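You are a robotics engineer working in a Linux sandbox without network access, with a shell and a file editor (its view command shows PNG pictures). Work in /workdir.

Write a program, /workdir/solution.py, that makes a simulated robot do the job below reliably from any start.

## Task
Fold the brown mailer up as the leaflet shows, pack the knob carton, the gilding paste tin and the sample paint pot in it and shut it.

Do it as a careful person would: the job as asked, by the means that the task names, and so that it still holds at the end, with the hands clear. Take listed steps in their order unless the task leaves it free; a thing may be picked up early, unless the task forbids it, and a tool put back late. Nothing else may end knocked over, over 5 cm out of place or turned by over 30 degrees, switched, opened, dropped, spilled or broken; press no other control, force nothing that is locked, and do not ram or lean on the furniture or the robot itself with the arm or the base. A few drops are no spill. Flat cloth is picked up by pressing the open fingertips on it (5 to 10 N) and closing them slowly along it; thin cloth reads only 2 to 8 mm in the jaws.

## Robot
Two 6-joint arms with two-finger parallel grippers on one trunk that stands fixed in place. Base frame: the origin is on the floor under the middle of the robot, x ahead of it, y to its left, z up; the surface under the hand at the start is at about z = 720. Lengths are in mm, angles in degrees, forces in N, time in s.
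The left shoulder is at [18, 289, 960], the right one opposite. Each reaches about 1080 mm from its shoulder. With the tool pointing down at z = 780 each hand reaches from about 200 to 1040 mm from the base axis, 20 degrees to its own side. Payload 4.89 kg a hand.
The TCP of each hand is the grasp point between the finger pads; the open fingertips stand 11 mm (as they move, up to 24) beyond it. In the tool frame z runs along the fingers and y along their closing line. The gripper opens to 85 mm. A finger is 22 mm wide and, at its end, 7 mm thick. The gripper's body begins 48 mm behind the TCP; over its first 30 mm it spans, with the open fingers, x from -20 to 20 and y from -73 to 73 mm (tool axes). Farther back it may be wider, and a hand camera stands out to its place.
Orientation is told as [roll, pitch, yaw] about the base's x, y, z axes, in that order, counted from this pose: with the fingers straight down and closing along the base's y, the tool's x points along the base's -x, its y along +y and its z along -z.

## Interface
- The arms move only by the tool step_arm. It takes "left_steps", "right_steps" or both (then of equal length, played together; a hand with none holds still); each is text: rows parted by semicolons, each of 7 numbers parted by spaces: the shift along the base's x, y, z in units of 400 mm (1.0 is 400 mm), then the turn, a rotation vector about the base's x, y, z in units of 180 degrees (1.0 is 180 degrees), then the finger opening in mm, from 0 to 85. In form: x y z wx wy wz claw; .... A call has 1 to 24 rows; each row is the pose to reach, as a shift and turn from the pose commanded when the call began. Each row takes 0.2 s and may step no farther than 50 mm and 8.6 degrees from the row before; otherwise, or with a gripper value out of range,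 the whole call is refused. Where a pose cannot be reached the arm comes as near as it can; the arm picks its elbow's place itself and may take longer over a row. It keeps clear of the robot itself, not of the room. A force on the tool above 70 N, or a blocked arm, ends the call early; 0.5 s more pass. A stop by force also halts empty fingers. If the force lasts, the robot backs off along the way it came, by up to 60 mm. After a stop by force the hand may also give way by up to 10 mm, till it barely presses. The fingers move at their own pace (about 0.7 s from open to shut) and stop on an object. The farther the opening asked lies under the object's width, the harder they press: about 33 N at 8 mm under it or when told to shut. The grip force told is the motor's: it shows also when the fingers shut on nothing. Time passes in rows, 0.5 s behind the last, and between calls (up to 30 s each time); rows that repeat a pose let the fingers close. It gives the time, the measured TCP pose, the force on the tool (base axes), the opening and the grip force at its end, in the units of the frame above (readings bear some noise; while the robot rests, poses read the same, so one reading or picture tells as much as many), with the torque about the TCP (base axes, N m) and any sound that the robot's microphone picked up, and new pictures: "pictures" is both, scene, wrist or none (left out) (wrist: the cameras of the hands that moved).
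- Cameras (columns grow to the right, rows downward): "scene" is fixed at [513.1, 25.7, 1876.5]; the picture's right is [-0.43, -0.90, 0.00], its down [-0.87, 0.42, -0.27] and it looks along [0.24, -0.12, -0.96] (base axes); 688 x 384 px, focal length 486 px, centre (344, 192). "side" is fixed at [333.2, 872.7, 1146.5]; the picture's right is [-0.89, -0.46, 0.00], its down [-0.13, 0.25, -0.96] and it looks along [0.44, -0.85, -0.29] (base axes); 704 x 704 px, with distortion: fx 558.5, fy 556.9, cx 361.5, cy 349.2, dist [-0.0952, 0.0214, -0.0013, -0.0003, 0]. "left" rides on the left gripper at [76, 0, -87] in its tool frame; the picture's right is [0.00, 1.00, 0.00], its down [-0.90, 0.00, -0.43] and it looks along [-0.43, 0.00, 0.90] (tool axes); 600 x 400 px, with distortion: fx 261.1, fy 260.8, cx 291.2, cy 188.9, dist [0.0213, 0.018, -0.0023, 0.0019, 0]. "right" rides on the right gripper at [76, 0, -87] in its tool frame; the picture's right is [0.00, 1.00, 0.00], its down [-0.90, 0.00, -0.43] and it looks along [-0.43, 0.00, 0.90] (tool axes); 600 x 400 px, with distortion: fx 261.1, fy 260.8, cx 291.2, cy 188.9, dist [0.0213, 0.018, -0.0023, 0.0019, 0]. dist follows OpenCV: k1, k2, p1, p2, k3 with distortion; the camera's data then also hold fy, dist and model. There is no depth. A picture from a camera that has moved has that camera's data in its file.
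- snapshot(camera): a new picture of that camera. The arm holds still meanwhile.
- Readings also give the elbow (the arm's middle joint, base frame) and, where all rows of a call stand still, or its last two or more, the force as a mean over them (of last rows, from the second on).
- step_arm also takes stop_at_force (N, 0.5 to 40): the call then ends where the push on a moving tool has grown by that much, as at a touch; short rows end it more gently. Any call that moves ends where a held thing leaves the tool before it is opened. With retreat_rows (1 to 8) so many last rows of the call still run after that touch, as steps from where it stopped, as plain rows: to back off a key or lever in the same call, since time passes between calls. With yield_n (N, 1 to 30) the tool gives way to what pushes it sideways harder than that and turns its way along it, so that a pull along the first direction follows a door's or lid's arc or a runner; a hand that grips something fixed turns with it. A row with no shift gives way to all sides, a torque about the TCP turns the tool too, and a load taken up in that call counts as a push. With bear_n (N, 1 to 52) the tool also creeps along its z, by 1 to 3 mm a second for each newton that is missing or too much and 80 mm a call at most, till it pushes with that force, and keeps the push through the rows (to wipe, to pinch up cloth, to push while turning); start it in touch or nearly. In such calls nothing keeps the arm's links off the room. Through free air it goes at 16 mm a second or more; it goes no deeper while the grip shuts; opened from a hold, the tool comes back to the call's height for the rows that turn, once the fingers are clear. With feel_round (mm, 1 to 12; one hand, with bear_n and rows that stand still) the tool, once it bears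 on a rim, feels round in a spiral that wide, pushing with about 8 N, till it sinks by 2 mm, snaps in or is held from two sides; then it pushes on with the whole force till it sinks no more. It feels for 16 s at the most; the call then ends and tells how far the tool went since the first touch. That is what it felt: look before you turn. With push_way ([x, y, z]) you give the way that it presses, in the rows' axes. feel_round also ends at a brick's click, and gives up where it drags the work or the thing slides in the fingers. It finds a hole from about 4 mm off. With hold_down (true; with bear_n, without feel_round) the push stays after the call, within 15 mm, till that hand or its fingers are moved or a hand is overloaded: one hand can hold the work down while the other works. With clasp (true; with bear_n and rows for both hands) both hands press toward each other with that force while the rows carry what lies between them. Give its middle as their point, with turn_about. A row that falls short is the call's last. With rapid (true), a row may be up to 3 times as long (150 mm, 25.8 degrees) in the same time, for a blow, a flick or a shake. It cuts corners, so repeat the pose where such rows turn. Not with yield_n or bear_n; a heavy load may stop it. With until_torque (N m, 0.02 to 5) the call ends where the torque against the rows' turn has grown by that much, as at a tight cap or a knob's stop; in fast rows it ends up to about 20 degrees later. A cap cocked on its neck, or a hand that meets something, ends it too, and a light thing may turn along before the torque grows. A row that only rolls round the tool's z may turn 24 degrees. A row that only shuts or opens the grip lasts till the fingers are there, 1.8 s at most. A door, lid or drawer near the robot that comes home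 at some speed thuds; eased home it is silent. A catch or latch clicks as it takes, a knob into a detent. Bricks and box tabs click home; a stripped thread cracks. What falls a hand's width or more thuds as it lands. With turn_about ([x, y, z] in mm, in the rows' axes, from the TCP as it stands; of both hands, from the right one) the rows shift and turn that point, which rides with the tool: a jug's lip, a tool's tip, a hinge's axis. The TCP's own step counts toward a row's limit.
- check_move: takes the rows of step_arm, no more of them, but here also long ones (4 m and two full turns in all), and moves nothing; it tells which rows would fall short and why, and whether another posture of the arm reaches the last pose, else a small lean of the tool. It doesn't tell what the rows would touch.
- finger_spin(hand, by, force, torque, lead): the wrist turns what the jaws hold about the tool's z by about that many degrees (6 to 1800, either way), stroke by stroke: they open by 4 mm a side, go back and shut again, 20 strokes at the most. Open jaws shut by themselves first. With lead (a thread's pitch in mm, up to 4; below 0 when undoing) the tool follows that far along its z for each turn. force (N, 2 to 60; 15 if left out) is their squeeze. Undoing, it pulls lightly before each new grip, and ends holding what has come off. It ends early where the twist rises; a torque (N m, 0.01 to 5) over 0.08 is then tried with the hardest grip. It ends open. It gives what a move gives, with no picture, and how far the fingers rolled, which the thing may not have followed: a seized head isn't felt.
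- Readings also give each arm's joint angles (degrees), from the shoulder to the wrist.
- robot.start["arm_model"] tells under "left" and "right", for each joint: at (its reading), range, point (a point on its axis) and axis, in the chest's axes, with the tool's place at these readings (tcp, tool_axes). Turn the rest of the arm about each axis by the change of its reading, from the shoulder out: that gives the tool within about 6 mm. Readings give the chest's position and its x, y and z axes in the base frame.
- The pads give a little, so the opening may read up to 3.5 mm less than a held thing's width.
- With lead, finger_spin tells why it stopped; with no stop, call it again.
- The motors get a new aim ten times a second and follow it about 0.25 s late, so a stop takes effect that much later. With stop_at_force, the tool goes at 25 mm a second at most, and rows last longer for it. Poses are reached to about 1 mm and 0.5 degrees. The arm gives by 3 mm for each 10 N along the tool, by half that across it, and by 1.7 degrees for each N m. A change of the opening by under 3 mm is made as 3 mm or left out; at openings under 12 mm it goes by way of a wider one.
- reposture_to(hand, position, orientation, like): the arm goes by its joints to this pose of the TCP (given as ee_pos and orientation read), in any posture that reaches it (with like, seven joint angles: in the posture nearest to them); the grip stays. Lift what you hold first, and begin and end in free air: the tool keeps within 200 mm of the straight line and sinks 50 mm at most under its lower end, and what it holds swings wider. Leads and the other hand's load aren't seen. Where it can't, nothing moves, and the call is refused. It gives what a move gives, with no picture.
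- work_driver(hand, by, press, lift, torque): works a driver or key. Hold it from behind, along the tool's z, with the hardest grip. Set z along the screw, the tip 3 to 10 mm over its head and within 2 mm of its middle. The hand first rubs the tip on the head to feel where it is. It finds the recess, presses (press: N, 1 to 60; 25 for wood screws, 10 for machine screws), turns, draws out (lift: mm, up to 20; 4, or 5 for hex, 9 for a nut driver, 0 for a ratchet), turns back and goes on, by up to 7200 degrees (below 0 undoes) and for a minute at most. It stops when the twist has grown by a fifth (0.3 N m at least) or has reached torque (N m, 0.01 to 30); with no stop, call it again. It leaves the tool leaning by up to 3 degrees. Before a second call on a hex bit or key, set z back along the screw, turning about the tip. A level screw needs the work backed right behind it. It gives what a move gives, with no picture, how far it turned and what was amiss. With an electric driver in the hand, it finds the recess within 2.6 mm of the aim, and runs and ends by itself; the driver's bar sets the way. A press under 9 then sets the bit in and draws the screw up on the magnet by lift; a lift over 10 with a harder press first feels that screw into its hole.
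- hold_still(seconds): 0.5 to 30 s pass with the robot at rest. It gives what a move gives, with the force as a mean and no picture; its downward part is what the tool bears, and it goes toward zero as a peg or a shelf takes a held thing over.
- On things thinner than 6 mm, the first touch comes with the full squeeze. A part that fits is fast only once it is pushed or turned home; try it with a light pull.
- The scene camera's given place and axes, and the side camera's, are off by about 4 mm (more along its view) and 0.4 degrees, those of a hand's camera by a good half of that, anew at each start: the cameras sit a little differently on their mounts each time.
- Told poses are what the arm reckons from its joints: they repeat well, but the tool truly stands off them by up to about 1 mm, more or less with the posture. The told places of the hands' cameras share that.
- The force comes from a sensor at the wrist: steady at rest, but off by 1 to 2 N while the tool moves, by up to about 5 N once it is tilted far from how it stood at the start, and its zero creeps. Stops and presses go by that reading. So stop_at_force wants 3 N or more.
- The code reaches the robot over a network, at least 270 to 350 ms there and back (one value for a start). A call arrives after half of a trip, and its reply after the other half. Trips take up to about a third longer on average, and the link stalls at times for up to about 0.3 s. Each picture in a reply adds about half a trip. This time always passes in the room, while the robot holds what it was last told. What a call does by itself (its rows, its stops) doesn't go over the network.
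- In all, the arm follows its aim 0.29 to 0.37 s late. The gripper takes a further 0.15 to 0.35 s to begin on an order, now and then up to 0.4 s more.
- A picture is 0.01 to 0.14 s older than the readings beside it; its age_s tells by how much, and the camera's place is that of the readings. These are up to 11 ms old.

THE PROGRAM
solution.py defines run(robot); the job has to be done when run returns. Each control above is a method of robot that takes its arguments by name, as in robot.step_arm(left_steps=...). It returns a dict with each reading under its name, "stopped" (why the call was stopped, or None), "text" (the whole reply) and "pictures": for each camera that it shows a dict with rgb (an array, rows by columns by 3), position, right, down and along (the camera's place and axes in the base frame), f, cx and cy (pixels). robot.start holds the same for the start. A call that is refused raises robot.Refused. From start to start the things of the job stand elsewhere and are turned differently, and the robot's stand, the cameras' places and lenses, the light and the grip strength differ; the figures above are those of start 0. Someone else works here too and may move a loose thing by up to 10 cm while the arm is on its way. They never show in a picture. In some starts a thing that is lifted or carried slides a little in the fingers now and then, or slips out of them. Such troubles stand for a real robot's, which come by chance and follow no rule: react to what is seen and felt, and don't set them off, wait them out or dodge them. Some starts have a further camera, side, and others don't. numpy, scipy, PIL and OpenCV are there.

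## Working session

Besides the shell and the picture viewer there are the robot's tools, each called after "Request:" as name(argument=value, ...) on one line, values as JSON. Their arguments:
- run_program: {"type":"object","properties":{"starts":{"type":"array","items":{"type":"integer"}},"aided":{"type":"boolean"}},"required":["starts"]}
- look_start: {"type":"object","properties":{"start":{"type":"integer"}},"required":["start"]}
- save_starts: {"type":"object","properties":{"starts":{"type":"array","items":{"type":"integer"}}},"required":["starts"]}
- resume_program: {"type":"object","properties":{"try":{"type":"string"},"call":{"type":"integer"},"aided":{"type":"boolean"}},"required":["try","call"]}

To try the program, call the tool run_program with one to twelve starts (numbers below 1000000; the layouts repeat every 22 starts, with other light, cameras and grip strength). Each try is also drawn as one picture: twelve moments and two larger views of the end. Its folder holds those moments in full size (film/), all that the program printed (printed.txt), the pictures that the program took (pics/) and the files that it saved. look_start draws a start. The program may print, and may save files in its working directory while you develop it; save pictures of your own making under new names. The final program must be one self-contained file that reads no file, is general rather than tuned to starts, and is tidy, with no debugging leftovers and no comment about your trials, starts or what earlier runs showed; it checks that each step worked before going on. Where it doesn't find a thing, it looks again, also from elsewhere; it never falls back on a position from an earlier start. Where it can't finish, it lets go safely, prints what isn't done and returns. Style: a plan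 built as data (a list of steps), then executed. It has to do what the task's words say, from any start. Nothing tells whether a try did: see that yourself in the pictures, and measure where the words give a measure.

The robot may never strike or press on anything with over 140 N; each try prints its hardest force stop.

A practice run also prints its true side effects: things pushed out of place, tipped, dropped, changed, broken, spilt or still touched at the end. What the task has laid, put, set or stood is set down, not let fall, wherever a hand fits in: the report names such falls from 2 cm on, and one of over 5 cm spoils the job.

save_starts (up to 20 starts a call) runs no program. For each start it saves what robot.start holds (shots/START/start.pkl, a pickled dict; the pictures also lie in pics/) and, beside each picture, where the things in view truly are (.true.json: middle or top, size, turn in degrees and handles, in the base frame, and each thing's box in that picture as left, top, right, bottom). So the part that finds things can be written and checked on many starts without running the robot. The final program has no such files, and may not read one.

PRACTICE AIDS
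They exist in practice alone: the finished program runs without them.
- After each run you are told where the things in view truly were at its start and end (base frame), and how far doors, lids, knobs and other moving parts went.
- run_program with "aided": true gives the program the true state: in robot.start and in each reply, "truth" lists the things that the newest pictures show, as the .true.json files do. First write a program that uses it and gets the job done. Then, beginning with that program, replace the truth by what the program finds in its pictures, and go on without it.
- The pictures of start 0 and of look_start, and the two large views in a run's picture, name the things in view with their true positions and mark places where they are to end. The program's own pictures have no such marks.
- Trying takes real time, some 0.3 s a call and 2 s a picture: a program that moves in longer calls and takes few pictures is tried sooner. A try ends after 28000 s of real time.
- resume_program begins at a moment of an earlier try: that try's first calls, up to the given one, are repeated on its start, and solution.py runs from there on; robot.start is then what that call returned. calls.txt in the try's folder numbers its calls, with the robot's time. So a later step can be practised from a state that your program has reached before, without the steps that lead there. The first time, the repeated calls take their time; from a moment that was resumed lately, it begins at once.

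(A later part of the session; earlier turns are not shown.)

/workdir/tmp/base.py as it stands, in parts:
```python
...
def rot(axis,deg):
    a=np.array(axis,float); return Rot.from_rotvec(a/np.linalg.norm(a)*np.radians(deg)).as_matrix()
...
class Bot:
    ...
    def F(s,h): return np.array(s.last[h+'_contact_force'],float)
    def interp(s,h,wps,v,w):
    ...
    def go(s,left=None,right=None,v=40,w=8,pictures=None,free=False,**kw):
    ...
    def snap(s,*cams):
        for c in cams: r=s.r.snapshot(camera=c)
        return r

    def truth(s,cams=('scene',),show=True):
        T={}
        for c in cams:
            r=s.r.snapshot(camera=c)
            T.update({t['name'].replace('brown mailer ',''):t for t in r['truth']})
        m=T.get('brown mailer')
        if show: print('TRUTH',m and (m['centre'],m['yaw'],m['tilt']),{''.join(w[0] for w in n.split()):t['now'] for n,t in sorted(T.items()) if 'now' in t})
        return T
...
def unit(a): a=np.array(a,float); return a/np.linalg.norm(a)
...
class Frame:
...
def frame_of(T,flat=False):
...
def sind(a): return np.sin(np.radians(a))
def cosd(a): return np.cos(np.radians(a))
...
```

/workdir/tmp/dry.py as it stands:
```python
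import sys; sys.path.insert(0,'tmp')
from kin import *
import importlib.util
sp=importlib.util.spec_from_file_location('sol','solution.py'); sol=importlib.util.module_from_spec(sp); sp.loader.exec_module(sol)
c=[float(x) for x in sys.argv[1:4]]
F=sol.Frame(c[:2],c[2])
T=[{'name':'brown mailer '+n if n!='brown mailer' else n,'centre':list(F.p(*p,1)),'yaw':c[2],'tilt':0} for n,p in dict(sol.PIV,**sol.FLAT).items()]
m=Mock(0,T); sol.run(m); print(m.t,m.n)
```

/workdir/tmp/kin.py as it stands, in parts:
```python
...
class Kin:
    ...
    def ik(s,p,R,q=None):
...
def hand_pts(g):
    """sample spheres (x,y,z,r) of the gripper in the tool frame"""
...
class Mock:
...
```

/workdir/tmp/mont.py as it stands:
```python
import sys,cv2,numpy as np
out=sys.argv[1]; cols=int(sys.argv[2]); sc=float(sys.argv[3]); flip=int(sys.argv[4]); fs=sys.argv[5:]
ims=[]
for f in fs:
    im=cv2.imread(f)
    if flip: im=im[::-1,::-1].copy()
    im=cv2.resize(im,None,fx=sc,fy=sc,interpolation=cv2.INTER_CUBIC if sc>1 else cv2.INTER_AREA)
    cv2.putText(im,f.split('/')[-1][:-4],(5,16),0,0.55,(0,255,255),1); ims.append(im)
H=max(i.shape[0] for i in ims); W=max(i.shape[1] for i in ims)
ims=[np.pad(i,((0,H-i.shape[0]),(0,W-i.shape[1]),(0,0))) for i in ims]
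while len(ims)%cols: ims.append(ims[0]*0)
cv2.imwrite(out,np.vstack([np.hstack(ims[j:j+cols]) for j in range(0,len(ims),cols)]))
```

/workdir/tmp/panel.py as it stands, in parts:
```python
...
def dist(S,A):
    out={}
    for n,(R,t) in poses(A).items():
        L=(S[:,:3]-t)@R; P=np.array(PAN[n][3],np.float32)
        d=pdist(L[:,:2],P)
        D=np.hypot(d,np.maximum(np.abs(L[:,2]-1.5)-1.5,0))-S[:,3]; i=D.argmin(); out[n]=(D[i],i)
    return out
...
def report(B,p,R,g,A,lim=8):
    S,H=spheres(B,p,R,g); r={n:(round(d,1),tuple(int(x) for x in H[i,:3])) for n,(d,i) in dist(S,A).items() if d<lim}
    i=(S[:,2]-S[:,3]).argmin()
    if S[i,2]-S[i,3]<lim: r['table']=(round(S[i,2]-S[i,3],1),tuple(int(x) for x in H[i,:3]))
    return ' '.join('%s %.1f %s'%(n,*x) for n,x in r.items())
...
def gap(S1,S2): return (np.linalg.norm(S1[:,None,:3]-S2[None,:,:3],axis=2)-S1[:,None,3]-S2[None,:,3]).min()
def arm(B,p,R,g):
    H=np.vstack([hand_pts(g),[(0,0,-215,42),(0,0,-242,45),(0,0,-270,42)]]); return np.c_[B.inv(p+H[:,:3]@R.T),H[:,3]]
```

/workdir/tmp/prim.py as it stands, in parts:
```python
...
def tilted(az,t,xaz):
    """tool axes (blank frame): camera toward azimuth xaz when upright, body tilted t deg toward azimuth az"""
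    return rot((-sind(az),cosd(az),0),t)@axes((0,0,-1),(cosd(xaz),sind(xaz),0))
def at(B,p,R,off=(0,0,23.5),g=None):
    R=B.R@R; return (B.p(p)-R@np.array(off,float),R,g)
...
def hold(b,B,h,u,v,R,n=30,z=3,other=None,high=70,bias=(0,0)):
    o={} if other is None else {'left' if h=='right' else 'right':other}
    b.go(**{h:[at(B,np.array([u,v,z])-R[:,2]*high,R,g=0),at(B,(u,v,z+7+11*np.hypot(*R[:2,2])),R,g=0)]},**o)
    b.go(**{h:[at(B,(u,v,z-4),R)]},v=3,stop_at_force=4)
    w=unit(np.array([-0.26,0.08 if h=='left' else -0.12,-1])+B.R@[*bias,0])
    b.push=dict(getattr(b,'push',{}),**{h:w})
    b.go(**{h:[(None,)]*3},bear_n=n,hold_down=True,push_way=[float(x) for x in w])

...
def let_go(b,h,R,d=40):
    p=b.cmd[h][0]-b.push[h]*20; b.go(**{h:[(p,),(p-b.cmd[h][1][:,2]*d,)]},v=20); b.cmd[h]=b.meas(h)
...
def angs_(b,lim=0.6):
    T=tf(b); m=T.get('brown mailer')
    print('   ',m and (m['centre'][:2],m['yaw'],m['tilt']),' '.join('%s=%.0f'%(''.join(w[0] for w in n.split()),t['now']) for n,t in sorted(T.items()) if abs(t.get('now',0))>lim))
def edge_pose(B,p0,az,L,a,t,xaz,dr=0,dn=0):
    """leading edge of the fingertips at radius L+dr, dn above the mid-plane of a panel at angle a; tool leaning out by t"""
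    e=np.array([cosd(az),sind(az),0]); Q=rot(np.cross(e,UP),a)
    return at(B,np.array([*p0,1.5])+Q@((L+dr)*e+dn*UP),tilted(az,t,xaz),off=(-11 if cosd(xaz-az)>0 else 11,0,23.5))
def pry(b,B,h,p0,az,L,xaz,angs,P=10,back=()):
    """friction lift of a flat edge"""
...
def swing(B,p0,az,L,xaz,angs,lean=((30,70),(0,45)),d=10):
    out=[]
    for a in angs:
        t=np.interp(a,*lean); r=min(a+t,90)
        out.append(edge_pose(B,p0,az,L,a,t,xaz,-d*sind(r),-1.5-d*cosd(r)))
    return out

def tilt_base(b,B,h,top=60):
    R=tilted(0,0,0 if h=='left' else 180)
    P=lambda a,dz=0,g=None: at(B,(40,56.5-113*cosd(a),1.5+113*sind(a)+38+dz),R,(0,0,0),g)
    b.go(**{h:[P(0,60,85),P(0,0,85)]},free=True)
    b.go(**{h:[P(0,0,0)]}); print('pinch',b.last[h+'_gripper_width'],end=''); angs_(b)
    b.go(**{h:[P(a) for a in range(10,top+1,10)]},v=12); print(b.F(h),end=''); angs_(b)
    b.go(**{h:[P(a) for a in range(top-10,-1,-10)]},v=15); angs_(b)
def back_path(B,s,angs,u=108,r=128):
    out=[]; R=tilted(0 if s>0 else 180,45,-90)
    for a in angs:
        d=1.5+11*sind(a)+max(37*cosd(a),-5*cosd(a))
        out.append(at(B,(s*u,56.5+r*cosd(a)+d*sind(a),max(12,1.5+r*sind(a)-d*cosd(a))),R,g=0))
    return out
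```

```bash
cd /workdir; cat tmp/opt.py; cat > tmp/t1.py <<'E'
import sys; sys.path.insert(0,'tmp')
exec(open('tmp/base.py').read()); exec(open('tmp/prim.py').read())
from panel import *
B=Frame((535,0),-90)
S=[dict(fw=72,bw=a,l=l) for a,l in((30,0),(70,5),(90,5),(105,5),(118,7),(131,10))]
res=[]
for u in(-84,-75):
 for v in(-35,-25,-15):
  for az in(180,190,200):
   for t in(35,45,55):
    for xaz in(-90,90,180):
        p,R,g=at(B,(u,v,3+7*sind(t)),tilted(az,t,xaz if xaz==180 else xaz+az-180),g=0)
        sp=arm(B,p,R,0); sp=sp[hand_pts(0).shape[0]*0:]; m=99;w=None
        for A in S:
            for n,(d,i) in dist(sp,A).items():
                if n in('base','low','lwt','liw'): continue
                if d<m: m=d;w=n
        z=(sp[:,2]-sp[:,3])[np.r_[hand_pts(0)[:,2],[-200]*3]<-20].min()
        res.append((min(m,z),u,v,az,t,xaz,w))
for r in sorted(res,key=lambda r:-r[0])[:12]: print(r)
E
python3 tmp/t1.py
```

```text
import sys; sys.path.insert(0,'/workdir/tmp')
exec(open('/workdir/tmp/base.py').read()); exec(open('/workdir/tmp/prim.py').read())
import panel
from scipy.optimize import differential_evolution as de
B=Frame((535,0),-90)
def hold_clear(x,states,others,ignore=('base',),z=3,det=False,g=0):
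    R=tilted(*x[2:5]); p,Q,_=at(B,(x[0],x[1],z+9*sind(x[3])),R); S=panel.arm(B,p,Q,g); m={}
    for A in states:
        for n,(d,i) in panel.dist(S,A).items():
            if n in ignore: continue
            if np.abs(panel.polys(A)[n][:,2]-1.5).max()<0.1: continue
            m[n]=min(m.get(n,1e9),d)
    for O in others: m['hand']=min(m.get('hand',1e9),panel.gap(S,O)*0.6)
    if det: return {n:round(d) for n,d in m.items() if d<40}
    return min(m.values())
def best_hold(bounds,states,path,**k):
    others=[panel.arm(B,p,Q,g or 0) for p,Q,g in path]
    r=de(lambda x:-min(25,hold_clear(x,states,others,**k))+0.1*x[3],bounds,maxiter=14,popsize=7,seed=1,polish=False)
    print(np.round(r.x),hold_clear(r.x,states,others,det=True,**k))
(np.float64(-4.849915406094434), -84, -35, 180, 45, 180, 'lfe')
(np.float64(-4.8535107516981775), -84, -25, 180, 45, 180, 'llw')
(np.float64(-5.214538543717464), -84, -15, 180, 45, 180, 'llw')
(np.float64(-6.076731780436372), -84, -15, 190, 45, 180, 'llw')
(np.float64(-6.3897484222497365), -84, -25, 190, 45, 180, 'lfe')
(np.float64(-6.421933225576342), -84, -25, 190, 55, -90, 'llw')
(np.float64(-6.421933225576342), -84, -25, 190, 55, 90, 'llw')
(np.float64(-6.421933225576342), -75, -25, 190, 55, -90, 'llw')
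(np.float64(-6.421933225576342), -75, -25, 190, 55, 90, 'llw')
(np.float64(-6.5), -84, -35, 200, 55, 180, 'lfe')
(np.float64(-6.5), -75, -35, 200, 55, 180, 'lfe')
(np.float64(-6.955117081169147), -84, -15, 190, 55, -90, 'llw')
```

```bash
cd /workdir; python3 - <<'E'
s=open('tmp/prim.py').read()
a=s.index('def tilt_base'); b=s.index('def back_path')
s=s[:a]+'''def tilt_pose(B,a,dz=0,g=None):
    R=tilted(90,0.6*a,0)
    return at(B,np.array([40,56.5-113*cosd(a),1.5+113*sind(a)+dz])-38*R[:,2],R,(0,0,0),g)
'''+s[b:]
s+='''
def ear_path(B,s,f,pts):
    """s: side (+1 right), f: +1 back, -1 front"""
    return [at(B,(s*u,f*v,z),tilted(np.degrees(np.arctan2(lv,s*lu)),np.hypot(lu,lv),-90),g=0) for u,v,z,lu,lv in pts]
FRONT_EAR=[(128,105,90,0,0),(128,100,14,0,0),(130,60,14,0,0),(122,35,14,0,0),(100,20,14,0,0),(75,22,14,0,0),(60,32,14,0,0),(56,39,14,0,0),(75,20,14,0,0),(70,15,90,0,0)]
BACK_EAR=[(175,100,90,35,0),(128,95,16,35,0),(130,60,16,35,-5),(122,35,16,30,-10),(100,20,14,15,-15),(75,22,14,5,-15),(60,32,14,0,-12),(56,39,14,0,-10),(75,20,14,0,-10),(70,5,90,0,-10)]
'''
open('tmp/prim.py','w').write(s)
E
cat > tmp/p5.py <<'E'
def run(robot):
    b=Bot(robot)
    B=Frame((539.1,0.4),-90.35)
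    hold(b,B,'left',-30,30,tilted(160,25,-90),n=45,bias=(0,-0.2))
    pry(b,B,'right',(25,-56.5),-90,57.5,-90,[[5,10,15,20,25,30,35,40,45]],P=18)
    b.go(right=[edge_pose(B,(25,-56.5),-90,57.5,0,0,-90,12,4)]+swing(B,(25,-56.5),-90,57.5,-90,[15,25,40,55,70,85,100,115,133,133]),v=12); angs_(b)
    b.go(right=swing(B,(25,-56.5),-90,57.5,-90,[110,90,70,60])+[at(B,(40,-110,110),tilted(0,0,-90))],v=25,free=True); angs_(b)
    let_go(b,'left',None,50)
    hold(b,B,'left',-30,88,tilted(170,35,-90),n=25,other=[tilt_pose(B,0,60,85)])
    b.go(right=[tilt_pose(B,0,0,85)],free=True)
    b.go(right=[tilt_pose(B,0,0,0)]); print('pinch',b.last['right_gripper_width'],end=''); angs_(b)
    b.go(right=[tilt_pose(B,a) for a in (10,20,30,40,50,60,70,70,55,40)],v=15); angs_(b)
    let_go(b,'left',None,150)
    b.go(right=[tilt_pose(B,a) for a in (30,20,10,0)],left=[at(B,(-220,0,150),tilted(180,40,-90))],v=15); angs_(b)
    hold(b,B,'left',-135,0,tilted(180,40,-90),n=20)
    b.go(right=[(None,None,60)]); b.go(right=[(b.cmd['right'][0]+[0,0,70],)],free=True); angs_(b)
    R=tilted(0,45,-90)
    b.go(right=[at(B,(200,130,130),R,g=0),at(B,(155,180,14),R)]+back_path(B,1,[15,25,35,45,60,75,90,105,120,130,136,136]),v=25); angs_(b)
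    b.snap('side')
    b.go(right=back_path(B,1,[120,100,80,60])+[at(B,(200,130,110),R)],v=30,free=True); angs_(b)
    for f,pts in((1,BACK_EAR),(-1,FRONT_EAR)):
        P=ear_path(B,1,f,pts)
        b.go(right=P[:2],free=True); b.go(right=P[2:5],v=15); angs_(b); b.go(right=P[5:8],v=10); angs_(b); b.go(right=P[8:],v=25,free=True); angs_(b)
        if f>0: b.go(right=[at(B,(128,-60,100),tilted(0,0,-90))])
    b.snap('side','scene'); angs_(b)
E
cat tmp/base.py tmp/prim.py tmp/p5.py > solution.py;  python3 tmp/dry.py 539 0 -90 | grep '!!!' | grep -v low
cat > tmp/t1.py <<'E'
import sys; sys.path.insert(0,'tmp')
exec(open('tmp/base.py').read()); exec(open('tmp/prim.py').read())
from panel import *
B=Frame((535,0),-90)
for pts,f,k in((BACK_EAR,1,'rbe'),(FRONT_EAR,-1,'rfe')):
  for x,(p,R,g) in zip(pts,ear_path(B,1,f,pts)):
    print(x,report(B,p,R,0,dict(fw=72,bw=70,rbe=0 if f>0 else 80),15),'|',report(B,p,R,0,dict(fw=85,bw=88,rbe=0 if f>0 else 80),8))
p,R,g=at(B,(-135,0,8),tilted(180,40,-90))
for a in(90,110,131): print(report(B,p,R,0,dict(fw=72,bw=a,l=10),30))
E
python3 tmp/t1.py
```

```text
(175, 100, 90, 35, 0)  | 
(128, 95, 16, 35, 0) rbe 11.8 (7, 3, -4) rlw -3.7 (-8, 55, -64) table 12.3 (-7, -3, 21) | 
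(130, 60, 16, 35, -5) rbe -3.5 (-5, 8, 13) row 8.7 (7, -3, 21) rwt 13.5 (5, -8, 13) table 11.7 (7, -3, 21) | rbe -3.5 (0, 3, 11) rlw -2.1 (-8, 55, -64)
(122, 35, 16, 30, -10) rbe 13.9 (-7, -3, 21) row 8.4 (7, -3, 21) table 11.4 (7, -3, 21) | 
(100, 20, 14, 15, -15) base 9.1 (7, 3, 21) row 6.8 (7, -3, 21) table 9.8 (7, -3, 21) | row 6.8 (7, -3, 21) rlw 3.5 (-55, 0, -110)
(75, 22, 14, 5, -15) base 7.4 (7, -3, 21) row 14.8 (7, -3, 21) table 10.4 (7, -3, 21) | base 7.4 (7, -3, 21) l 0.5 (-55, 0, -110) tf 6.1 (-55, 0, -110) rlw -0.2 (-55, 0, -110)
(60, 32, 14, 0, -12) base 8.2 (7, -3, 21) table 11.2 (7, -3, 21) | l -17.6 (-55, 0, -110) tf -6.4 (-55, 0, -110) rlw 1.8 (-55, 0, -110)
(56, 39, 14, 0, -10) base 8.4 (7, -3, 21) bw 10.4 (-7, -3, 21) table 11.4 (7, -3, 21) | bw 6.1 (-7, -3, 21) l -13.4 (-55, 0, -110) tf -4.5 (-55, 0, -110) rlw 2.0 (-18, -24, -78)
(75, 20, 14, 0, -10) base 8.4 (7, -3, 21) table 11.4 (7, -3, 21) | l -10.6 (-55, 0, -110) tf -2.6 (-55, 0, -110) rlw -8.5 (-55, 0, -110)
(70, 5, 90, 0, -10)  | 
(128, 105, 90, 0, 0)  | 
(128, 100, 14, 0, 0) rfe 7.4 (-13, 7, -20) table 12.8 (-7, -3, 21) | 
(130, 60, 14, 0, 0) fw 10.0 (8, 25, -26) rfe -4.5 (5, -8, 13) row 9.8 (-7, -3, 21) table 12.8 (-7, -3, 21) | rfe -3.5 (0, -3, 11)
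(122, 35, 14, 0, 0) rfe 12.9 (7, -3, 21) row 9.8 (-7, -3, 21) table 12.8 (-7, -3, 21) | rfe 5.4 (13, 7, -20)
(100, 20, 14, 0, 0) base 10.1 (-7, 3, 21) row 9.8 (-7, -3, 21) table 12.8 (-7, -3, 21) | rlw 5.1 (-55, 0, -110)
(75, 22, 14, 0, 0) base 9.8 (-7, -3, 21) table 12.8 (-7, -3, 21) | l 7.1 (-55, 0, -110) rlw 7.9 (-55, 0, -110)
(60, 32, 14, 0, 0) base 9.8 (-7, -3, 21) table 12.8 (-7, -3, 21) | 
(56, 39, 14, 0, 0) base 9.8 (-7, -3, 21) fw 9.1 (7, -3, 21) table 12.8 (-7, -3, 21) | fw 1.4 (13, -7, -20)
(75, 20, 14, 0, 0) base 9.8 (-7, -3, 21) table 12.8 (-7, -3, 21) | l 5.1 (-55, 0, -110) rlw 6.0 (-55, 0, -110)
(70, 15, 90, 0, 0)  | tf 3.5 (-55, 0, -110)
low 1.0 (-7, 3, 21) lwt 3.3 (-5, 8, 13) liw 7.9 (-5, 8, 13) table 4.0 (-7, 3, 21)
lbe 26.7 (-13, -7, -20) low 1.0 (-7, 3, 21) lwt 3.3 (-5, 8, 13) liw 7.9 (-5, 8, 13) llw 11.6 (-8, -50, -57) table 4.0 (-7, 3, 21)
lbe 18.4 (-5, -8, 2) low 1.0 (-7, 3, 21) lwt 3.3 (-5, 8, 13) liw 7.9 (-5, 8, 13) llw 15.0 (8, -30, -32) table 4.0 (-7, 3, 21)
```

```bash
cd /workdir; python3 - <<'E'
s=open('tmp/prim.py').read()
a=s.index('BACK_EAR=')
s=s[:a]+'BACK_EAR=[(185,100,80,45,0),(128,95,16,45,0),(130,60,16,42,-8),(122,35,16,35,-15),(100,20,14,15,-22),(75,22,14,5,-22),(60,32,14,0,-20),(56,39,14,0,-15),(72,20,14,0,-15),(65,-5,90,0,-12)]\n'
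open('tmp/prim.py','w').write(s)
E
cat tmp/base.py tmp/prim.py tmp/p5.py > solution.py;  python3 tmp/dry.py 539 0 -90 | grep '!!!' | grep -v low
```

```text
(no output)
```

Request:
resume_program(try="019_start0", call=25, aided=true)

```text
start 0: the program ran to its end; ended at 151 s after 41 calls; force stops 0; side effects: order box left side is still touched; picture: runs/025_start0/film.png
truly, at the start (base frame, mm): brown mailer middle [739.0, -103.0, 721.0], turned -107.0 degrees; knob carton middle [803.0, -414.0, 743.0], turned 97.0 degrees; brown mailer inside top [743.0, -104.0, 723.0], turned -107.0 degrees; gilding paste tin middle [719.0, -425.0, 739.0], turned 97.0 degrees; sample paint pot middle [635.0, -436.0, 745.0], turned 97.0 degrees; brown mailer left front ear middle [693.0, 32.0, 721.0], turned to -0.0 degrees (shut 90.0, open 0.0); brown mailer left wall top middle [785.0, 45.0, 721.0], turned to 0.0 degrees (shut 90.0, open 0.0); brown mailer left inner wall middle [795.0, 75.0, 721.0], turned to 0.0 degrees (shut 90.0, open 0.0); brown mailer left outer wall middle [776.0, 14.0, 721.0], turned to -0.0 degrees (shut 90.0, open 0.0); brown mailer front wall middle [658.0, -78.0, 721.0], turned to 0.0 degrees (shut 90.0, open 0.0); brown mailer right inner wall middle [683.0, -281.0, 721.0], turned to 0.0 degrees (shut 90.0, open 0.0); brown mailer left back ear middle [854.0, -19.0, 721.0], turned to 0.0 degrees (shut 90.0, open 0.0); order board middle [719.0, -425.0, 724.0], turned 97.0 degrees; brown mailer right wall top middle [692.0, -251.0, 721.0], turned to 0.0 degrees (shut 90.0, open 0.0); brown mailer right front ear middle [624.0, -187.0, 721.0], turned to -0.0 degrees (shut 90.0, open 0.0); brown mailer right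 outer wall middle [702.0, -220.0, 721.0], turned to -0.0 degrees (shut 90.0, open 0.0)
truly, at the end (base frame, mm): brown mailer middle [547.0, 31.0, 721.0], turned -90.0 degrees; knob carton middle [803.0, -414.0, 743.0], turned 97.0 degrees; brown mailer inside top [551.0, 31.0, 723.0], turned -90.0 degrees; gilding paste tin middle [719.0, -425.0, 739.0], turned 97.0 degrees; sample paint pot middle [635.0, -436.0, 745.0], turned 97.0 degrees; brown mailer left outer wall middle [548.0, 154.0, 721.0], turned to -0.0 degrees (shut 90.0, open 0.0); brown mailer left wall top middle [548.0, 186.0, 722.0], turned to 0.9 degrees (shut 90.0, open 0.0); brown mailer left front ear middle [475.0, 144.0, 746.0], turned to -22.8 degrees (shut 90.0, open 0.0); brown mailer left inner wall middle [548.0, 218.0, 722.0], turned to 0.0 degrees (shut 90.0, open 0.0); brown mailer left back ear middle [619.0, 146.0, 745.0], turned to -1.3 degrees (shut 90.0, open 0.0); brown mailer right front ear middle [508.0, -61.0, 754.0], turned to 84.5 degrees (shut 90.0, open 0.0); brown mailer right back ear middle [597.0, -63.0, 758.0], turned to 80.2 degrees (shut 90.0, open 0.0); brown mailer right outer wall middle [547.0, -91.0, 722.0], turned to 0.0 degrees (shut 90.0, open 0.0); brown mailer right wall top middle [546.0, -124.0, 722.0], turned to 1.0 degrees (shut 90.0, open 0.0); brown mailer front wall middle [484.0, 31.0, 749.0], turned to 75.8 degrees (shut 90.0, open 0.0); brown mailer right lid wing middle [663.0, -73.0, 818.0], turned to 1.3 degrees (shut 90.0, open 0.0)
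truly, parts that move: brown mailer left front ear turns from 90 (shut) to 0 (open) degrees: -0 at the start, -23.9 to -0 on the way, -22.8 at the end; brown mailer left wall top turns from 90 (shut) to 0 (open) degrees: 0 at the start, 0 to 1.8 on the way, 0.9 at the end; brown mailer left inner wall turns from 90 (shut) to 0 (open) degrees: 0 at the start, 0 to 0 on the way, 0 at the end; brown mailer left outer wall turns from 90 (shut) to 0 (open) degrees: -0 at the start, -0.1 to 0.7 on the way, -0 at the end; brown mailer front wall turns from 90 (shut) to 0 (open) degrees: 0 at the start, 0 to 132.4 on the way, 75.8 at the end; brown mailer right inner wall turns from 90 (shut) to 0 (open) degrees: 0 at the start, 0 to 0.1 on the way, 0.1 at the end; brown mailer left back ear turns from 90 (shut) to 0 (open) degrees: 0 at the start, -1.4 to 0.3 on the way, -1.3 at the end; brown mailer right wall top turns from 90 (shut) to 0 (open) degrees: 0 at the start, 0 to 1.2 on the way, 1 at the end
table -0.8 pre 3.0 [ -1.4 -11.6   1.4]
table -0.8 pre 5.5 [ -0.5 -18.2   3.3]
  a 45 rad 18.6 tan 5.3    ([539.0, 0.0], -90.0, 0) fw=42
    ([539.0, 0.0], -90.0, 0) fw=16
    ([539.0, 0.0], -90.0, 0) fw=132
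    ([539.0, 0.0], -90.0, 0) fw=71
pinch 3.2    ([538.0, 1.0], -90.0, 0) fw=90
    ([552.0, 0.0], -89.0, 39) bw=39 fw=75 lfe=-24 l=1 row=1
    ([541.0, 1.0], -91.0, 0) bw=24 fw=90 lfe=-24 low=1 row=1
    ([540.0, 1.0], -91.0, 0) bw=24 fw=76 lfe=-24 row=1
    ([543.0, 2.0], -89.0, 0) lbe=-1 lfe=-23 lwt=2 rlw=7
    ([543.0, 2.0], -89.0, 0) bw=66 fw=76 lbe=-1 lfe=-23 lwt=2 rlw=2
    ([543.0, 2.0], -89.0, 0) lbe=-1 lfe=-23 lwt=2 rbe=88 rlw=2
    ([543.0, 2.0], -89.0, 0) bw=59 fw=76 lbe=-1 lfe=-23 lwt=2 rbe=156
    ([543.0, 2.0], -89.0, 0) bw=59 fw=76 lbe=-1 lfe=-23 lwt=2 rbe=80 rlw=2
    ([554.0, 9.0], -85.0, 0) fw=92 lbe=-1 lfe=-23 lwt=1 rbe=80 rfe=75 rwt=1
    ([547.0, 31.0], -90.0, 0) fw=76 lbe=-1 lfe=-23 lwt=1 rbe=80 rfe=163 rwt=1
    ([547.0, 31.0], -90.0, 0) fw=76 lbe=-1 lfe=-23 lwt=1 rbe=80 rfe=84 rlw=1 rwt=1
    ([547.0, 31.0], -90.0, 0) fw=76 lbe=-1 lfe=-23 lwt=1 rbe=80 rfe=84 rlw=1 rwt=1
```

```bash
cd /workdir; tail -22 runs/025_start0/log.txt | cut -c1-150; ls runs/025_start0/pics runs/025_start0/film; cd runs/025_start0; python3 ../../tmp/mont.py ../../tmp/m.png 2 1 0 pics/*side.png
```

```text
t92.6/110 r [481.4, -38.9, 759.9] [0.3, 0.1, 89.7] err [-1.   0.4  0.4] F [-5.3, 0.5, 1.3] w 3.2 27.5  
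t97.9/133 r [524.1, -40.6, 828.5] [24.2, 0.0, 90.1] err [-0.1 -1.1 -0.3] F [-3.2, 0.3, 1.9] w 3.2 28.1  
t100.7/143 l [645.0, 128.0, 873.7] [-34.5, 5.6, -2.3] err [ -3.    0.7 -11.4] F [-0.4, -1.7, -1.1] w 0.0 24.2  
t104.0/157 l [539.9, 235.4, 888.0] [-40.0, 0.0, -0.2] err [-0.6 -0.1 -0. ] F [0.0, -1.8, -1.1] w 0.0 24.1  
t104.0/157 r [483.1, -39.0, 760.0] [-0.3, -0.2, 89.3] err [0.7 0.3 0.5] F [-1.1, -0.7, 4.5] w 2.7 27.0  
t106.0/166 l [539.6, 150.8, 754.9] [-39.9, 0.1, -0.3] err [-0.4  0.3 -0.2] F [-0.9, -0.8, -1.2] w 0.0 23.2  
t108.5/176 l [539.5, 150.8, 743.5] [-40.1, 0.0, -0.3] err [-0.5  0.3  6.5] F [-0.2, -1.9, 1.2] w 0.0 23.8 stopped in row 7 (left hand): the force on t
t110.2/181 l [539.2, 151.2, 743.0] [-40.5, -0.3, -0.3] err [-0.3  0.4 -0.5] F [1.1, -5.4, 18.8] w 0.0 23.4  
t112.2/186 r [482.2, -39.5, 760.1] [-0.4, -0.1, 89.3] err [-0.2 -0.2  0.6] F [0.5, 0.5, -0.4] w 60.4 0.0  
t113.7/189 r [482.6, -39.5, 830.4] [-0.5, -0.1, 89.3] err [ 0.2 -0.2  0.9] F [0.1, 0.2, -0.6] w 60.4 0.1  
t119.5/202 r [729.4, -127.5, 757.4] [45.7, -0.1, -0.4] err [ 1.8 -2.1  1.2] F [2.3, -4.7, -2.1] w 0.0 25.1  
t123.9/214 r [511.9, -123.5, 835.7] [45.5, -0.2, -0.4] err [ 0.3  0.6 -0.5] F [-1.0, 2.3, -2.3] w 0.0 25.6  
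t128.9/228 r [668.8, -216.1, 845.5] [45.4, -0.2, -0.4] err [ 1.   0.9 -1.1] F [-2.0, 2.6, -3.1] w 0.0 25.4  
t131.8/235 r [632.9, -145.8, 752.8] [44.9, 0.1, -0.2] err [-0.3 -1.   0.2] F [-1.9, 1.9, -1.9] w 0.0 25.4  
t134.5/242 r [549.6, -106.3, 755.2] [15.9, -21.9, -3.5] err [-0.2 -0.7  0.2] F [0.6, -1.6, -1.8] w 0.0 24.8  
t136.9/249 r [571.4, -55.8, 756.5] [0.0, -15.1, -0.6] err [-0.3  0.  -0.2] F [-1.7, -1.2, 0.3] w 0.0 25.5  
t138.9/254 r [528.3, -65.1, 833.3] [0.1, -11.9, -0.5] err [-0.5 -0.6  0.3] F [0.3, -1.4, -0.5] w 0.0 25.5  
t140.6/258 r [478.0, -127.0, 843.7] [0.1, -0.1, -0.5] err [-0.3  0.2  0.2] F [-0.1, 0.4, -0.3] w 0.0 26.0  
t142.4/263 r [438.2, -127.5, 757.5] [0.0, 0.0, -0.5] err [-0.1 -0.5  0. ] F [-0.9, 0.2, 0.6] w 0.0 25.3  
t144.9/271 r [517.9, -103.8, 760.8] [0.3, -0.1, -0.4] err [-0.6 -4.3  3.3] F [-4.3, -17.1, 9.7] w 0.0 25.6  
t147.2/278 r [500.8, -55.7, 758.4] [0.0, -0.2, -0.4] err [ 1.  -0.3  0.9] F [1.4, -1.7, 0.7] w 0.0 24.9  
t149.5/285 r [523.0, -69.7, 833.1] [0.0, 0.0, -0.5] err [-0.7 -0.2 -0.4] F [-1.1, 0.6, -1.2] w 0.0 25.3  
runs/025_start0/film:
00_49s.png
01_55s.png
02_61s.png
03_75s.png
04_81s.png
05_93s.png
06_98s.png
07_110s.png
08_120s.png
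09_137s.png
10_145s.png
11_151s.png

runs/025_start0/pics:
037_scene.json
037_scene.png
077_side.json
077_side.png
091_side.json
091_side.png
092_scene.json
092_scene.png
```

View /workdir/tmp/m.png

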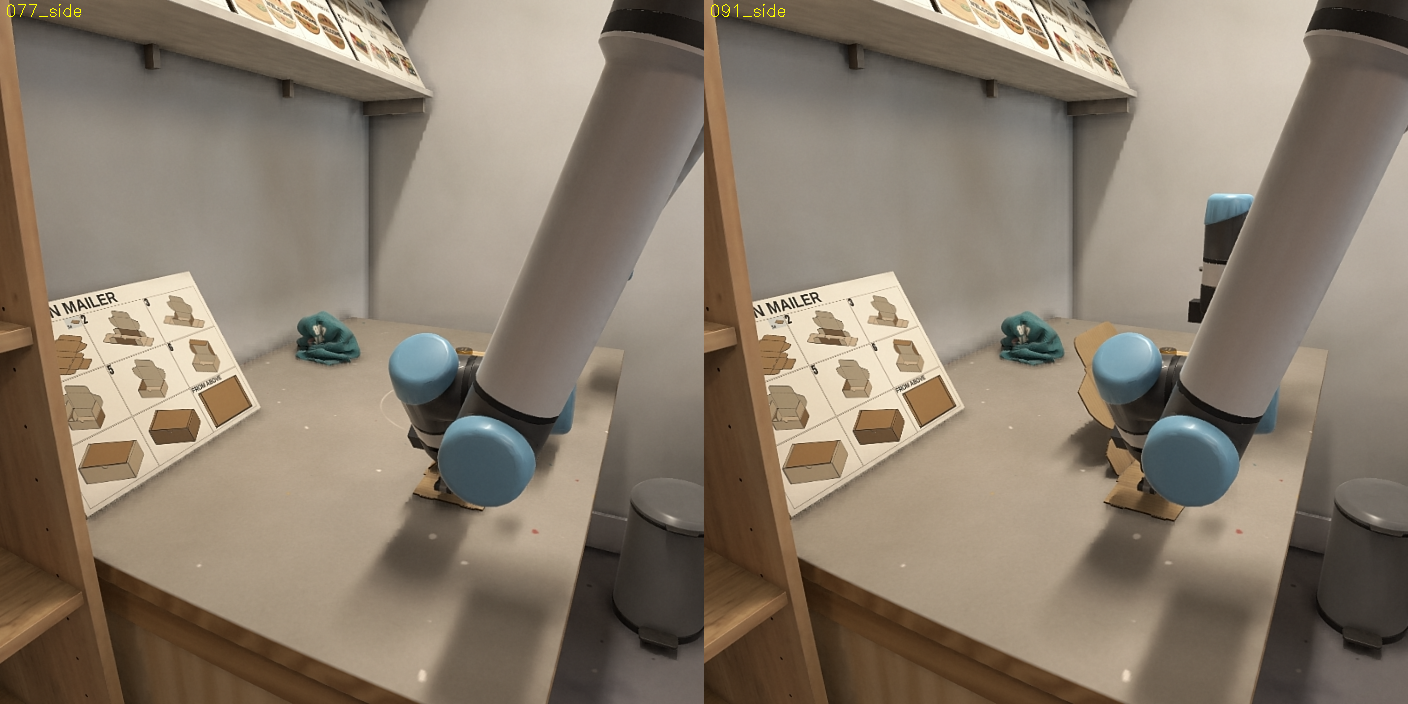

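```bash
cd /workdir/runs/025_start0; python3 -c "
import cv2;print(cv2.imread('film/10_145s.png').shape)"; python3 ../../tmp/mont.py ../../tmp/m.png 2 1 0 film/06_98s.png film/09_137s.png film/10_145s.png film/11_151s.png
```

```text
(400, 640, 3)
```

View /workdir/tmp/m.png

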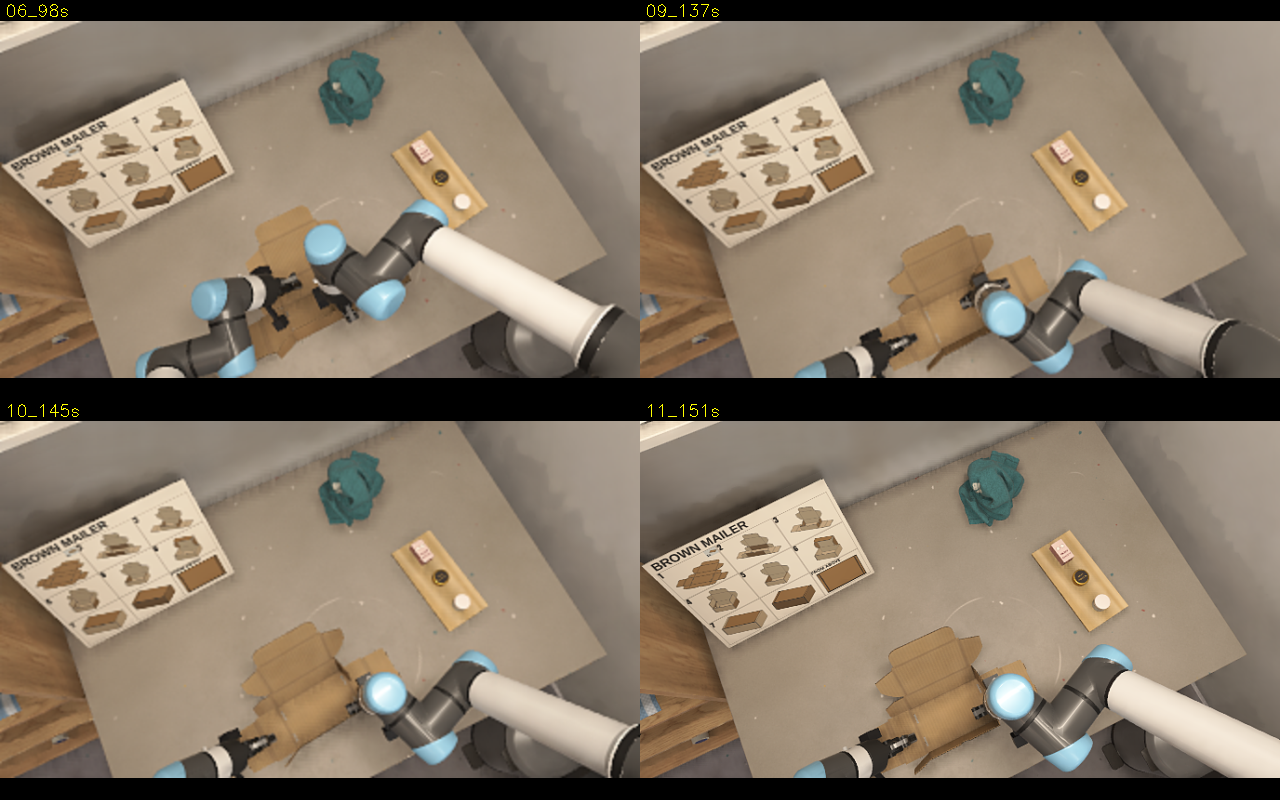

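```bash
cd /workdir; grep -n "" runs/025_start0/calls.txt | sed -n '55,68p' | cut -d: -f2 | tr '\n' ';'; python3 - <<'E'
s=open('tmp/prim.py').read()
a=s.index('FRONT_EAR='); b=s.index('BACK_EAR=')
s=s[:a]+'FRONT_EAR=[(140,110,90,15,-10),(128,95,14,15,-10),(130,60,14,25,-10),(122,35,16,32,0),(100,20,15,25,8),(75,22,14,12,10),(60,32,14,0,10),(56,39,14,0,8),(72,20,14,0,0),(65,5,90,0,0)]\n'+s[b:]
s+='''
def straddle(B,s,rows,lv=-15):
    """rows: (u of the outer pad, opening, tip height)"""
    out=[]
    for u,g,z in rows:
        R=tilted(-90,-lv,-90); reach=np.interp(g,[0,30,60,85],[23.5,23.2,19.2,11])
        out.append(at(B,(s*(u-g/2),0,z),R,(0,0,reach),g))
    return out
'''
open('tmp/prim.py','w').write(s)
E
python3 -c "
import numpy as np
for g in (0,15,30,45,60,70,85):
    h=g/2; ly=h-5.5; lz=np.sqrt(57.5**2-ly**2); print(g,60.9+lz-138.4+45)"
```

```text
55 128.9 s step_arm;56 131.8 s step_arm;57 134.5 s step_arm;58 136.9 s step_arm;59 138.9 s step_arm;60 140.6 s step_arm;61 142.4 s step_arm;62 144.9 s step_arm;63 147.2 s step_arm;64 149.5 s step_arm;65 149.9 s snapshot;66 150.5 s snapshot;0 24.736352085016733
15 24.965206864675935
30 24.209787515031294
45 22.429500270801654
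60 19.519227214559805
70 16.85585071701226
85 11.51420225336362
```

```bash
cd /workdir; cat > tmp/p5.py <<'E'
def run(robot):
    b=Bot(robot); b.push={'left':unit([-0.26,0.08,-1])}; b.grip={'left':0,'right':0}
    B=Frame((543,2),-89.2)
    P=ear_path(B,1,-1,FRONT_EAR)
    b.go(right=P[:2],free=True); b.go(right=P[2:5],v=15); print(b.F('right'),end=''); angs_(b); b.go(right=P[5:8],v=10); angs_(b); b.go(right=P[8:],v=25,free=True); angs_(b)
    let_go(b,'left',None,100)
    b.go(right=[at(B,(222,0,110),tilted(0,0,0))],left=[at(B,(-100,0,150),tilted(180,20,-90))])
    B=frame_of(b.truth(show=False))
    hold(b,B,'left',-45,5,tilted(180,20,-90),n=38,bias=(0.15,0))
    pry(b,B,'right',(154.6,0),0,58.9,0,[[5,10,15,20,25,30],[35,40,45,50]],P=14)
    b.go(right=[edge_pose(B,(93.3,0),0,120,0,0,0,8,3)]+swing(B,(93.3,0),0,118,0,[3,8,15,25],lean=((10,50),(0,40)),d=20),v=10); print(b.F('right'),end=''); angs_(b)
    b.go(right=swing(B,(93.3,0),0,112,0,[40,55,70,85],lean=((10,50),(0,40)),d=20),v=15); print(b.F('right'),end=''); angs_(b)
    b.go(right=[at(B,(u,0,z),tilted(0,t,0),(-11,0,23.5)) for u,z,t in((80,88,30),(60,75,20),(52,62,20))],v=12); print(b.F('right'),end=''); angs_(b)
    b.snap('scene'); angs_(b)
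    b.go(right=[at(B,(u,0,z),tilted(0,t,0),(-11,0,23.5)) for u,z,t in((80,88,20),(150,100,20),(190,130,10))],v=25,free=True); angs_(b)
    b.snap('scene','right'); angs_(b)
E
cat tmp/base.py tmp/prim.py tmp/p5.py > solution.py;  python3 tmp/dry.py 539 0 -90 | grep '!!!' | grep -v low
```

```text
(no output)
```

Request:
resume_program(try="025_start0", call=60, aided=true)

```text
start 0: the program ran to its end; ended at 190 s after 24 calls; force stops 0; side effects: order box is still touched; picture: runs/026_start0/film.png
truly, at the start (base frame, mm): brown mailer middle [739.0, -103.0, 721.0], turned -107.0 degrees; knob carton middle [803.0, -414.0, 743.0], turned 97.0 degrees; brown mailer inside top [743.0, -104.0, 723.0], turned -107.0 degrees; gilding paste tin middle [719.0, -425.0, 739.0], turned 97.0 degrees; sample paint pot middle [635.0, -436.0, 745.0], turned 97.0 degrees; brown mailer left front ear middle [693.0, 32.0, 721.0], turned to -0.0 degrees (shut 90.0, open 0.0); brown mailer left wall top middle [785.0, 45.0, 721.0], turned to 0.0 degrees (shut 90.0, open 0.0); brown mailer left inner wall middle [795.0, 75.0, 721.0], turned to 0.0 degrees (shut 90.0, open 0.0); brown mailer left outer wall middle [776.0, 14.0, 721.0], turned to -0.0 degrees (shut 90.0, open 0.0); brown mailer front wall middle [658.0, -78.0, 721.0], turned to 0.0 degrees (shut 90.0, open 0.0); brown mailer right inner wall middle [683.0, -281.0, 721.0], turned to 0.0 degrees (shut 90.0, open 0.0); brown mailer left back ear middle [854.0, -19.0, 721.0], turned to 0.0 degrees (shut 90.0, open 0.0); order board middle [719.0, -425.0, 724.0], turned 97.0 degrees; brown mailer right wall top middle [692.0, -251.0, 721.0], turned to 0.0 degrees (shut 90.0, open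 0.0); brown mailer right front ear middle [624.0, -187.0, 721.0], turned to -0.0 degrees (shut 90.0, open 0.0); brown mailer right outer wall middle [702.0, -220.0, 721.0], turned to -0.0 degrees (shut 90.0, open 0.0)
truly, at the end (base frame, mm): brown mailer middle [543.0, 2.0, 721.0], turned -89.0 degrees; knob carton middle [803.0, -414.0, 743.0], turned 97.0 degrees; brown mailer inside top [547.0, 2.0, 723.0], turned -89.0 degrees; gilding paste tin middle [719.0, -425.0, 739.0], turned 97.0 degrees; sample paint pot middle [635.0, -436.0, 745.0], turned 97.0 degrees; brown mailer left outer wall middle [541.0, 124.0, 722.0], turned to 0.0 degrees (shut 90.0, open 0.0); brown mailer back wall middle [614.0, 3.0, 746.0], turned to 58.6 degrees (shut 90.0, open 0.0); brown mailer front wall middle [479.0, 1.0, 749.0], turned to 75.5 degrees (shut 90.0, open 0.0); brown mailer left back ear middle [613.0, 118.0, 745.0], turned to -1.4 degrees (shut 90.0, open 0.0); brown mailer left front ear middle [469.0, 114.0, 746.0], turned to -22.2 degrees (shut 90.0, open 0.0); brown mailer right inner wall middle [544.0, -128.0, 802.0], turned to 17.9 degrees (shut 90.0, open 0.0); brown mailer left wall top middle [541.0, 157.0, 722.0], turned to 1.3 degrees (shut 90.0, open 0.0); brown mailer right wall top middle [544.0, -128.0, 770.0], turned to 22.2 degrees (shut 90.0, open 0.0); brown mailer left inner wall middle [540.0, 189.0, 722.0], turned to 0.0 degrees (shut 90.0, open 0.0); brown mailer left lid wing middle [656.0, 107.0, 819.0], turned to 0.3 degrees (shut 90.0, open 0.0); brown mailer lid middle [657.0, 3.0, 818.0], turned to 0.8 degrees (shut 90.0, open 0.0)
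truly, parts that move: brown mailer left front ear turns from 90 (shut) to 0 (open) degrees: -0 at the start, -23.9 to -0 on the way, -22.2 at the end; brown mailer left wall top turns from 90 (shut) to 0 (open) degrees: 0 at the start, 0 to 1.8 on the way, 1.3 at the end; brown mailer left inner wall turns from 90 (shut) to 0 (open) degrees: 0 at the start, 0 to 0 on the way, 0 at the end; brown mailer left outer wall turns from 90 (shut) to 0 (open) degrees: -0 at the start, -0.1 to 0.7 on the way, 0 at the end; brown mailer front wall turns from 90 (shut) to 0 (open) degrees: 0 at the start, 0 to 132.4 on the way, 75.5 at the end; brown mailer right inner wall turns from 90 (shut) to 0 (open) degrees: 0 at the start, 0 to 40.3 on the way, 17.9 at the end; brown mailer left back ear turns from 90 (shut) to 0 (open) degrees: 0 at the start, -1.4 to 0.3 on the way, -1.4 at the end; brown mailer right wall top turns from 90 (shut) to 0 (open) degrees: 0 at the start, -0.4 to 47 on the way, 22.2 at the end
[-1.9  1.  -1.7]    ([543.0, 2.0], -89.0, 0) fw=76 lbe=-1 lfe=-23 lwt=2 rbe=80 rfe=88
    ([543.0, 2.0], -89.0, 0) bw=59 fw=76 lbe=-1 lfe=-23 lwt=2 rbe=80 rfe=166
    ([543.0, 2.0], -89.0, 0) bw=59 fw=76 lbe=-1 lfe=-23 lwt=2 rbe=80 rfe=86 rlw=2
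frame [543.   2.] -89.38
table -0.6 pre 3.0 [ 9.2 -1.4  0. ]
table -0.6 pre 4.9 [16.1 -1.3  0.3]
  a 30 rad 14.6 tan 3.3    ([543.0, 2.0], -89.0, 0) bw=59 fw=76 lbe=-1 lfe=-23 lwt=1 rbe=80 rfe=86 riw=15 rwt=13
  a 50 rad 11.8 tan 3.1    ([543.0, 2.0], -89.0, 0) bw=59 fw=76 lbe=-1 lfe=-23 lwt=1 rbe=80 rfe=86 riw=40 rwt=10
    ([543.0, 2.0], -89.0, 0) bw=59 fw=76 lbe=-1 lfe=-22 lwt=1 rbe=80 riw=16
[-2.2  0.  -1.3]    ([543.0, 2.0], -89.0, 0) bw=59 fw=76 lbe=-1 lfe=-22 lwt=1 rbe=80 rfe=86 riw=28 row=7 rwt=7
[-1.1  0.2 -1.5]    ([543.0, 2.0], -89.0, 0) bw=59 fw=76 lbe=-1 lfe=-22 lwt=1 rbe=80 rfe=86 riw=32 row=71 rwt=10
[-6.  -2.2 19. ]    ([543.0, 2.0], -89.0, 0) bw=59 fw=75 lbe=-1 lfe=-22 lwt=1 rbe=118 rfe=153 riw=24 row=102 rwt=47
    ([543.0, 2.0], -89.0, 0) bw=59 fw=75 lbe=-1 lfe=-22 lwt=1 rbe=118 rfe=153 riw=24 row=102 rwt=47
    ([543.0, 2.0], -89.0, 0) bw=59 fw=76 lbe=-1 lfe=-22 lwt=1 l=1 riw=18 rwt=22
    ([543.0, 2.0], -89.0, 0) bw=59 fw=76 lbe=-1 lfe=-22 lwt=1 l=1 riw=18 rwt=22
```

```bash
cd /workdir; cat > tmp/t1.py <<'E'
import sys; sys.path.insert(0,'tmp')
exec(open('tmp/base.py').read()); exec(open('tmp/prim.py').read())
from panel import *
import kin
B=Frame((535,0),-90)
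m0=kin.Mock(0)
res=[]
for u in(-30,-60):
  for az in(110,130,150):
   for t in(20,30):
    for xaz in(-90,90,180):
        p,R,g=at(B,(u,90,3+9*sind(t)),tilted(az,t,xaz),g=0)
        sp=arm(B,p,R,0); m=99;w=None
        for a in(40,72):
            Q=rot((1,0,0),a); S=sp.copy(); S[:,:3]=(sp[:,:3]-[0,56.5,1.5])@Q.T+[0,56.5,1.5]
            for n,(d,i) in dist(S,dict(fw=90-0.4*a,bw=a)).items():
                if n in('bw','l','tf','llw','lbe','rbe'): continue
                if d<m: m=d;w=n
            d=gap(sp,arm(B,*tilt_pose(B,a,0,0)))/2
            if d<m: m=d;w='hand'
        q,e=m0.k['left'].ik(p,R)
        res.append((round(m),u,az,t,xaz,w,round(e)))
for r in sorted(res,key=lambda r:-r[0])[:14]: print(r)
E
python3 tmp/t1.py
```

```text
(23, -60, 130, 30, 180, 'hand', 0)
(22, -60, 110, 30, 90, 'fw', 0)
(21, -60, 150, 30, 180, 'low', 0)
(19, -60, 110, 30, 180, 'hand', 0)
(15, -30, 150, 30, 180, 'hand', 0)
(15, -60, 130, 20, 180, 'hand', 0)
(13, -30, 110, 30, 90, 'hand', 0)
(12, -30, 130, 30, 180, 'hand', 0)
(11, -60, 130, 30, 90, 'lfe', 1)
(11, -60, 150, 20, 180, 'fw', 0)
(10, -60, 110, 20, 180, 'hand', 0)
(9, -30, 130, 30, 90, 'fw', 0)
(7, -30, 110, 30, 180, 'hand', 0)
(5, -30, 150, 20, 180, 'hand', 0)
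```

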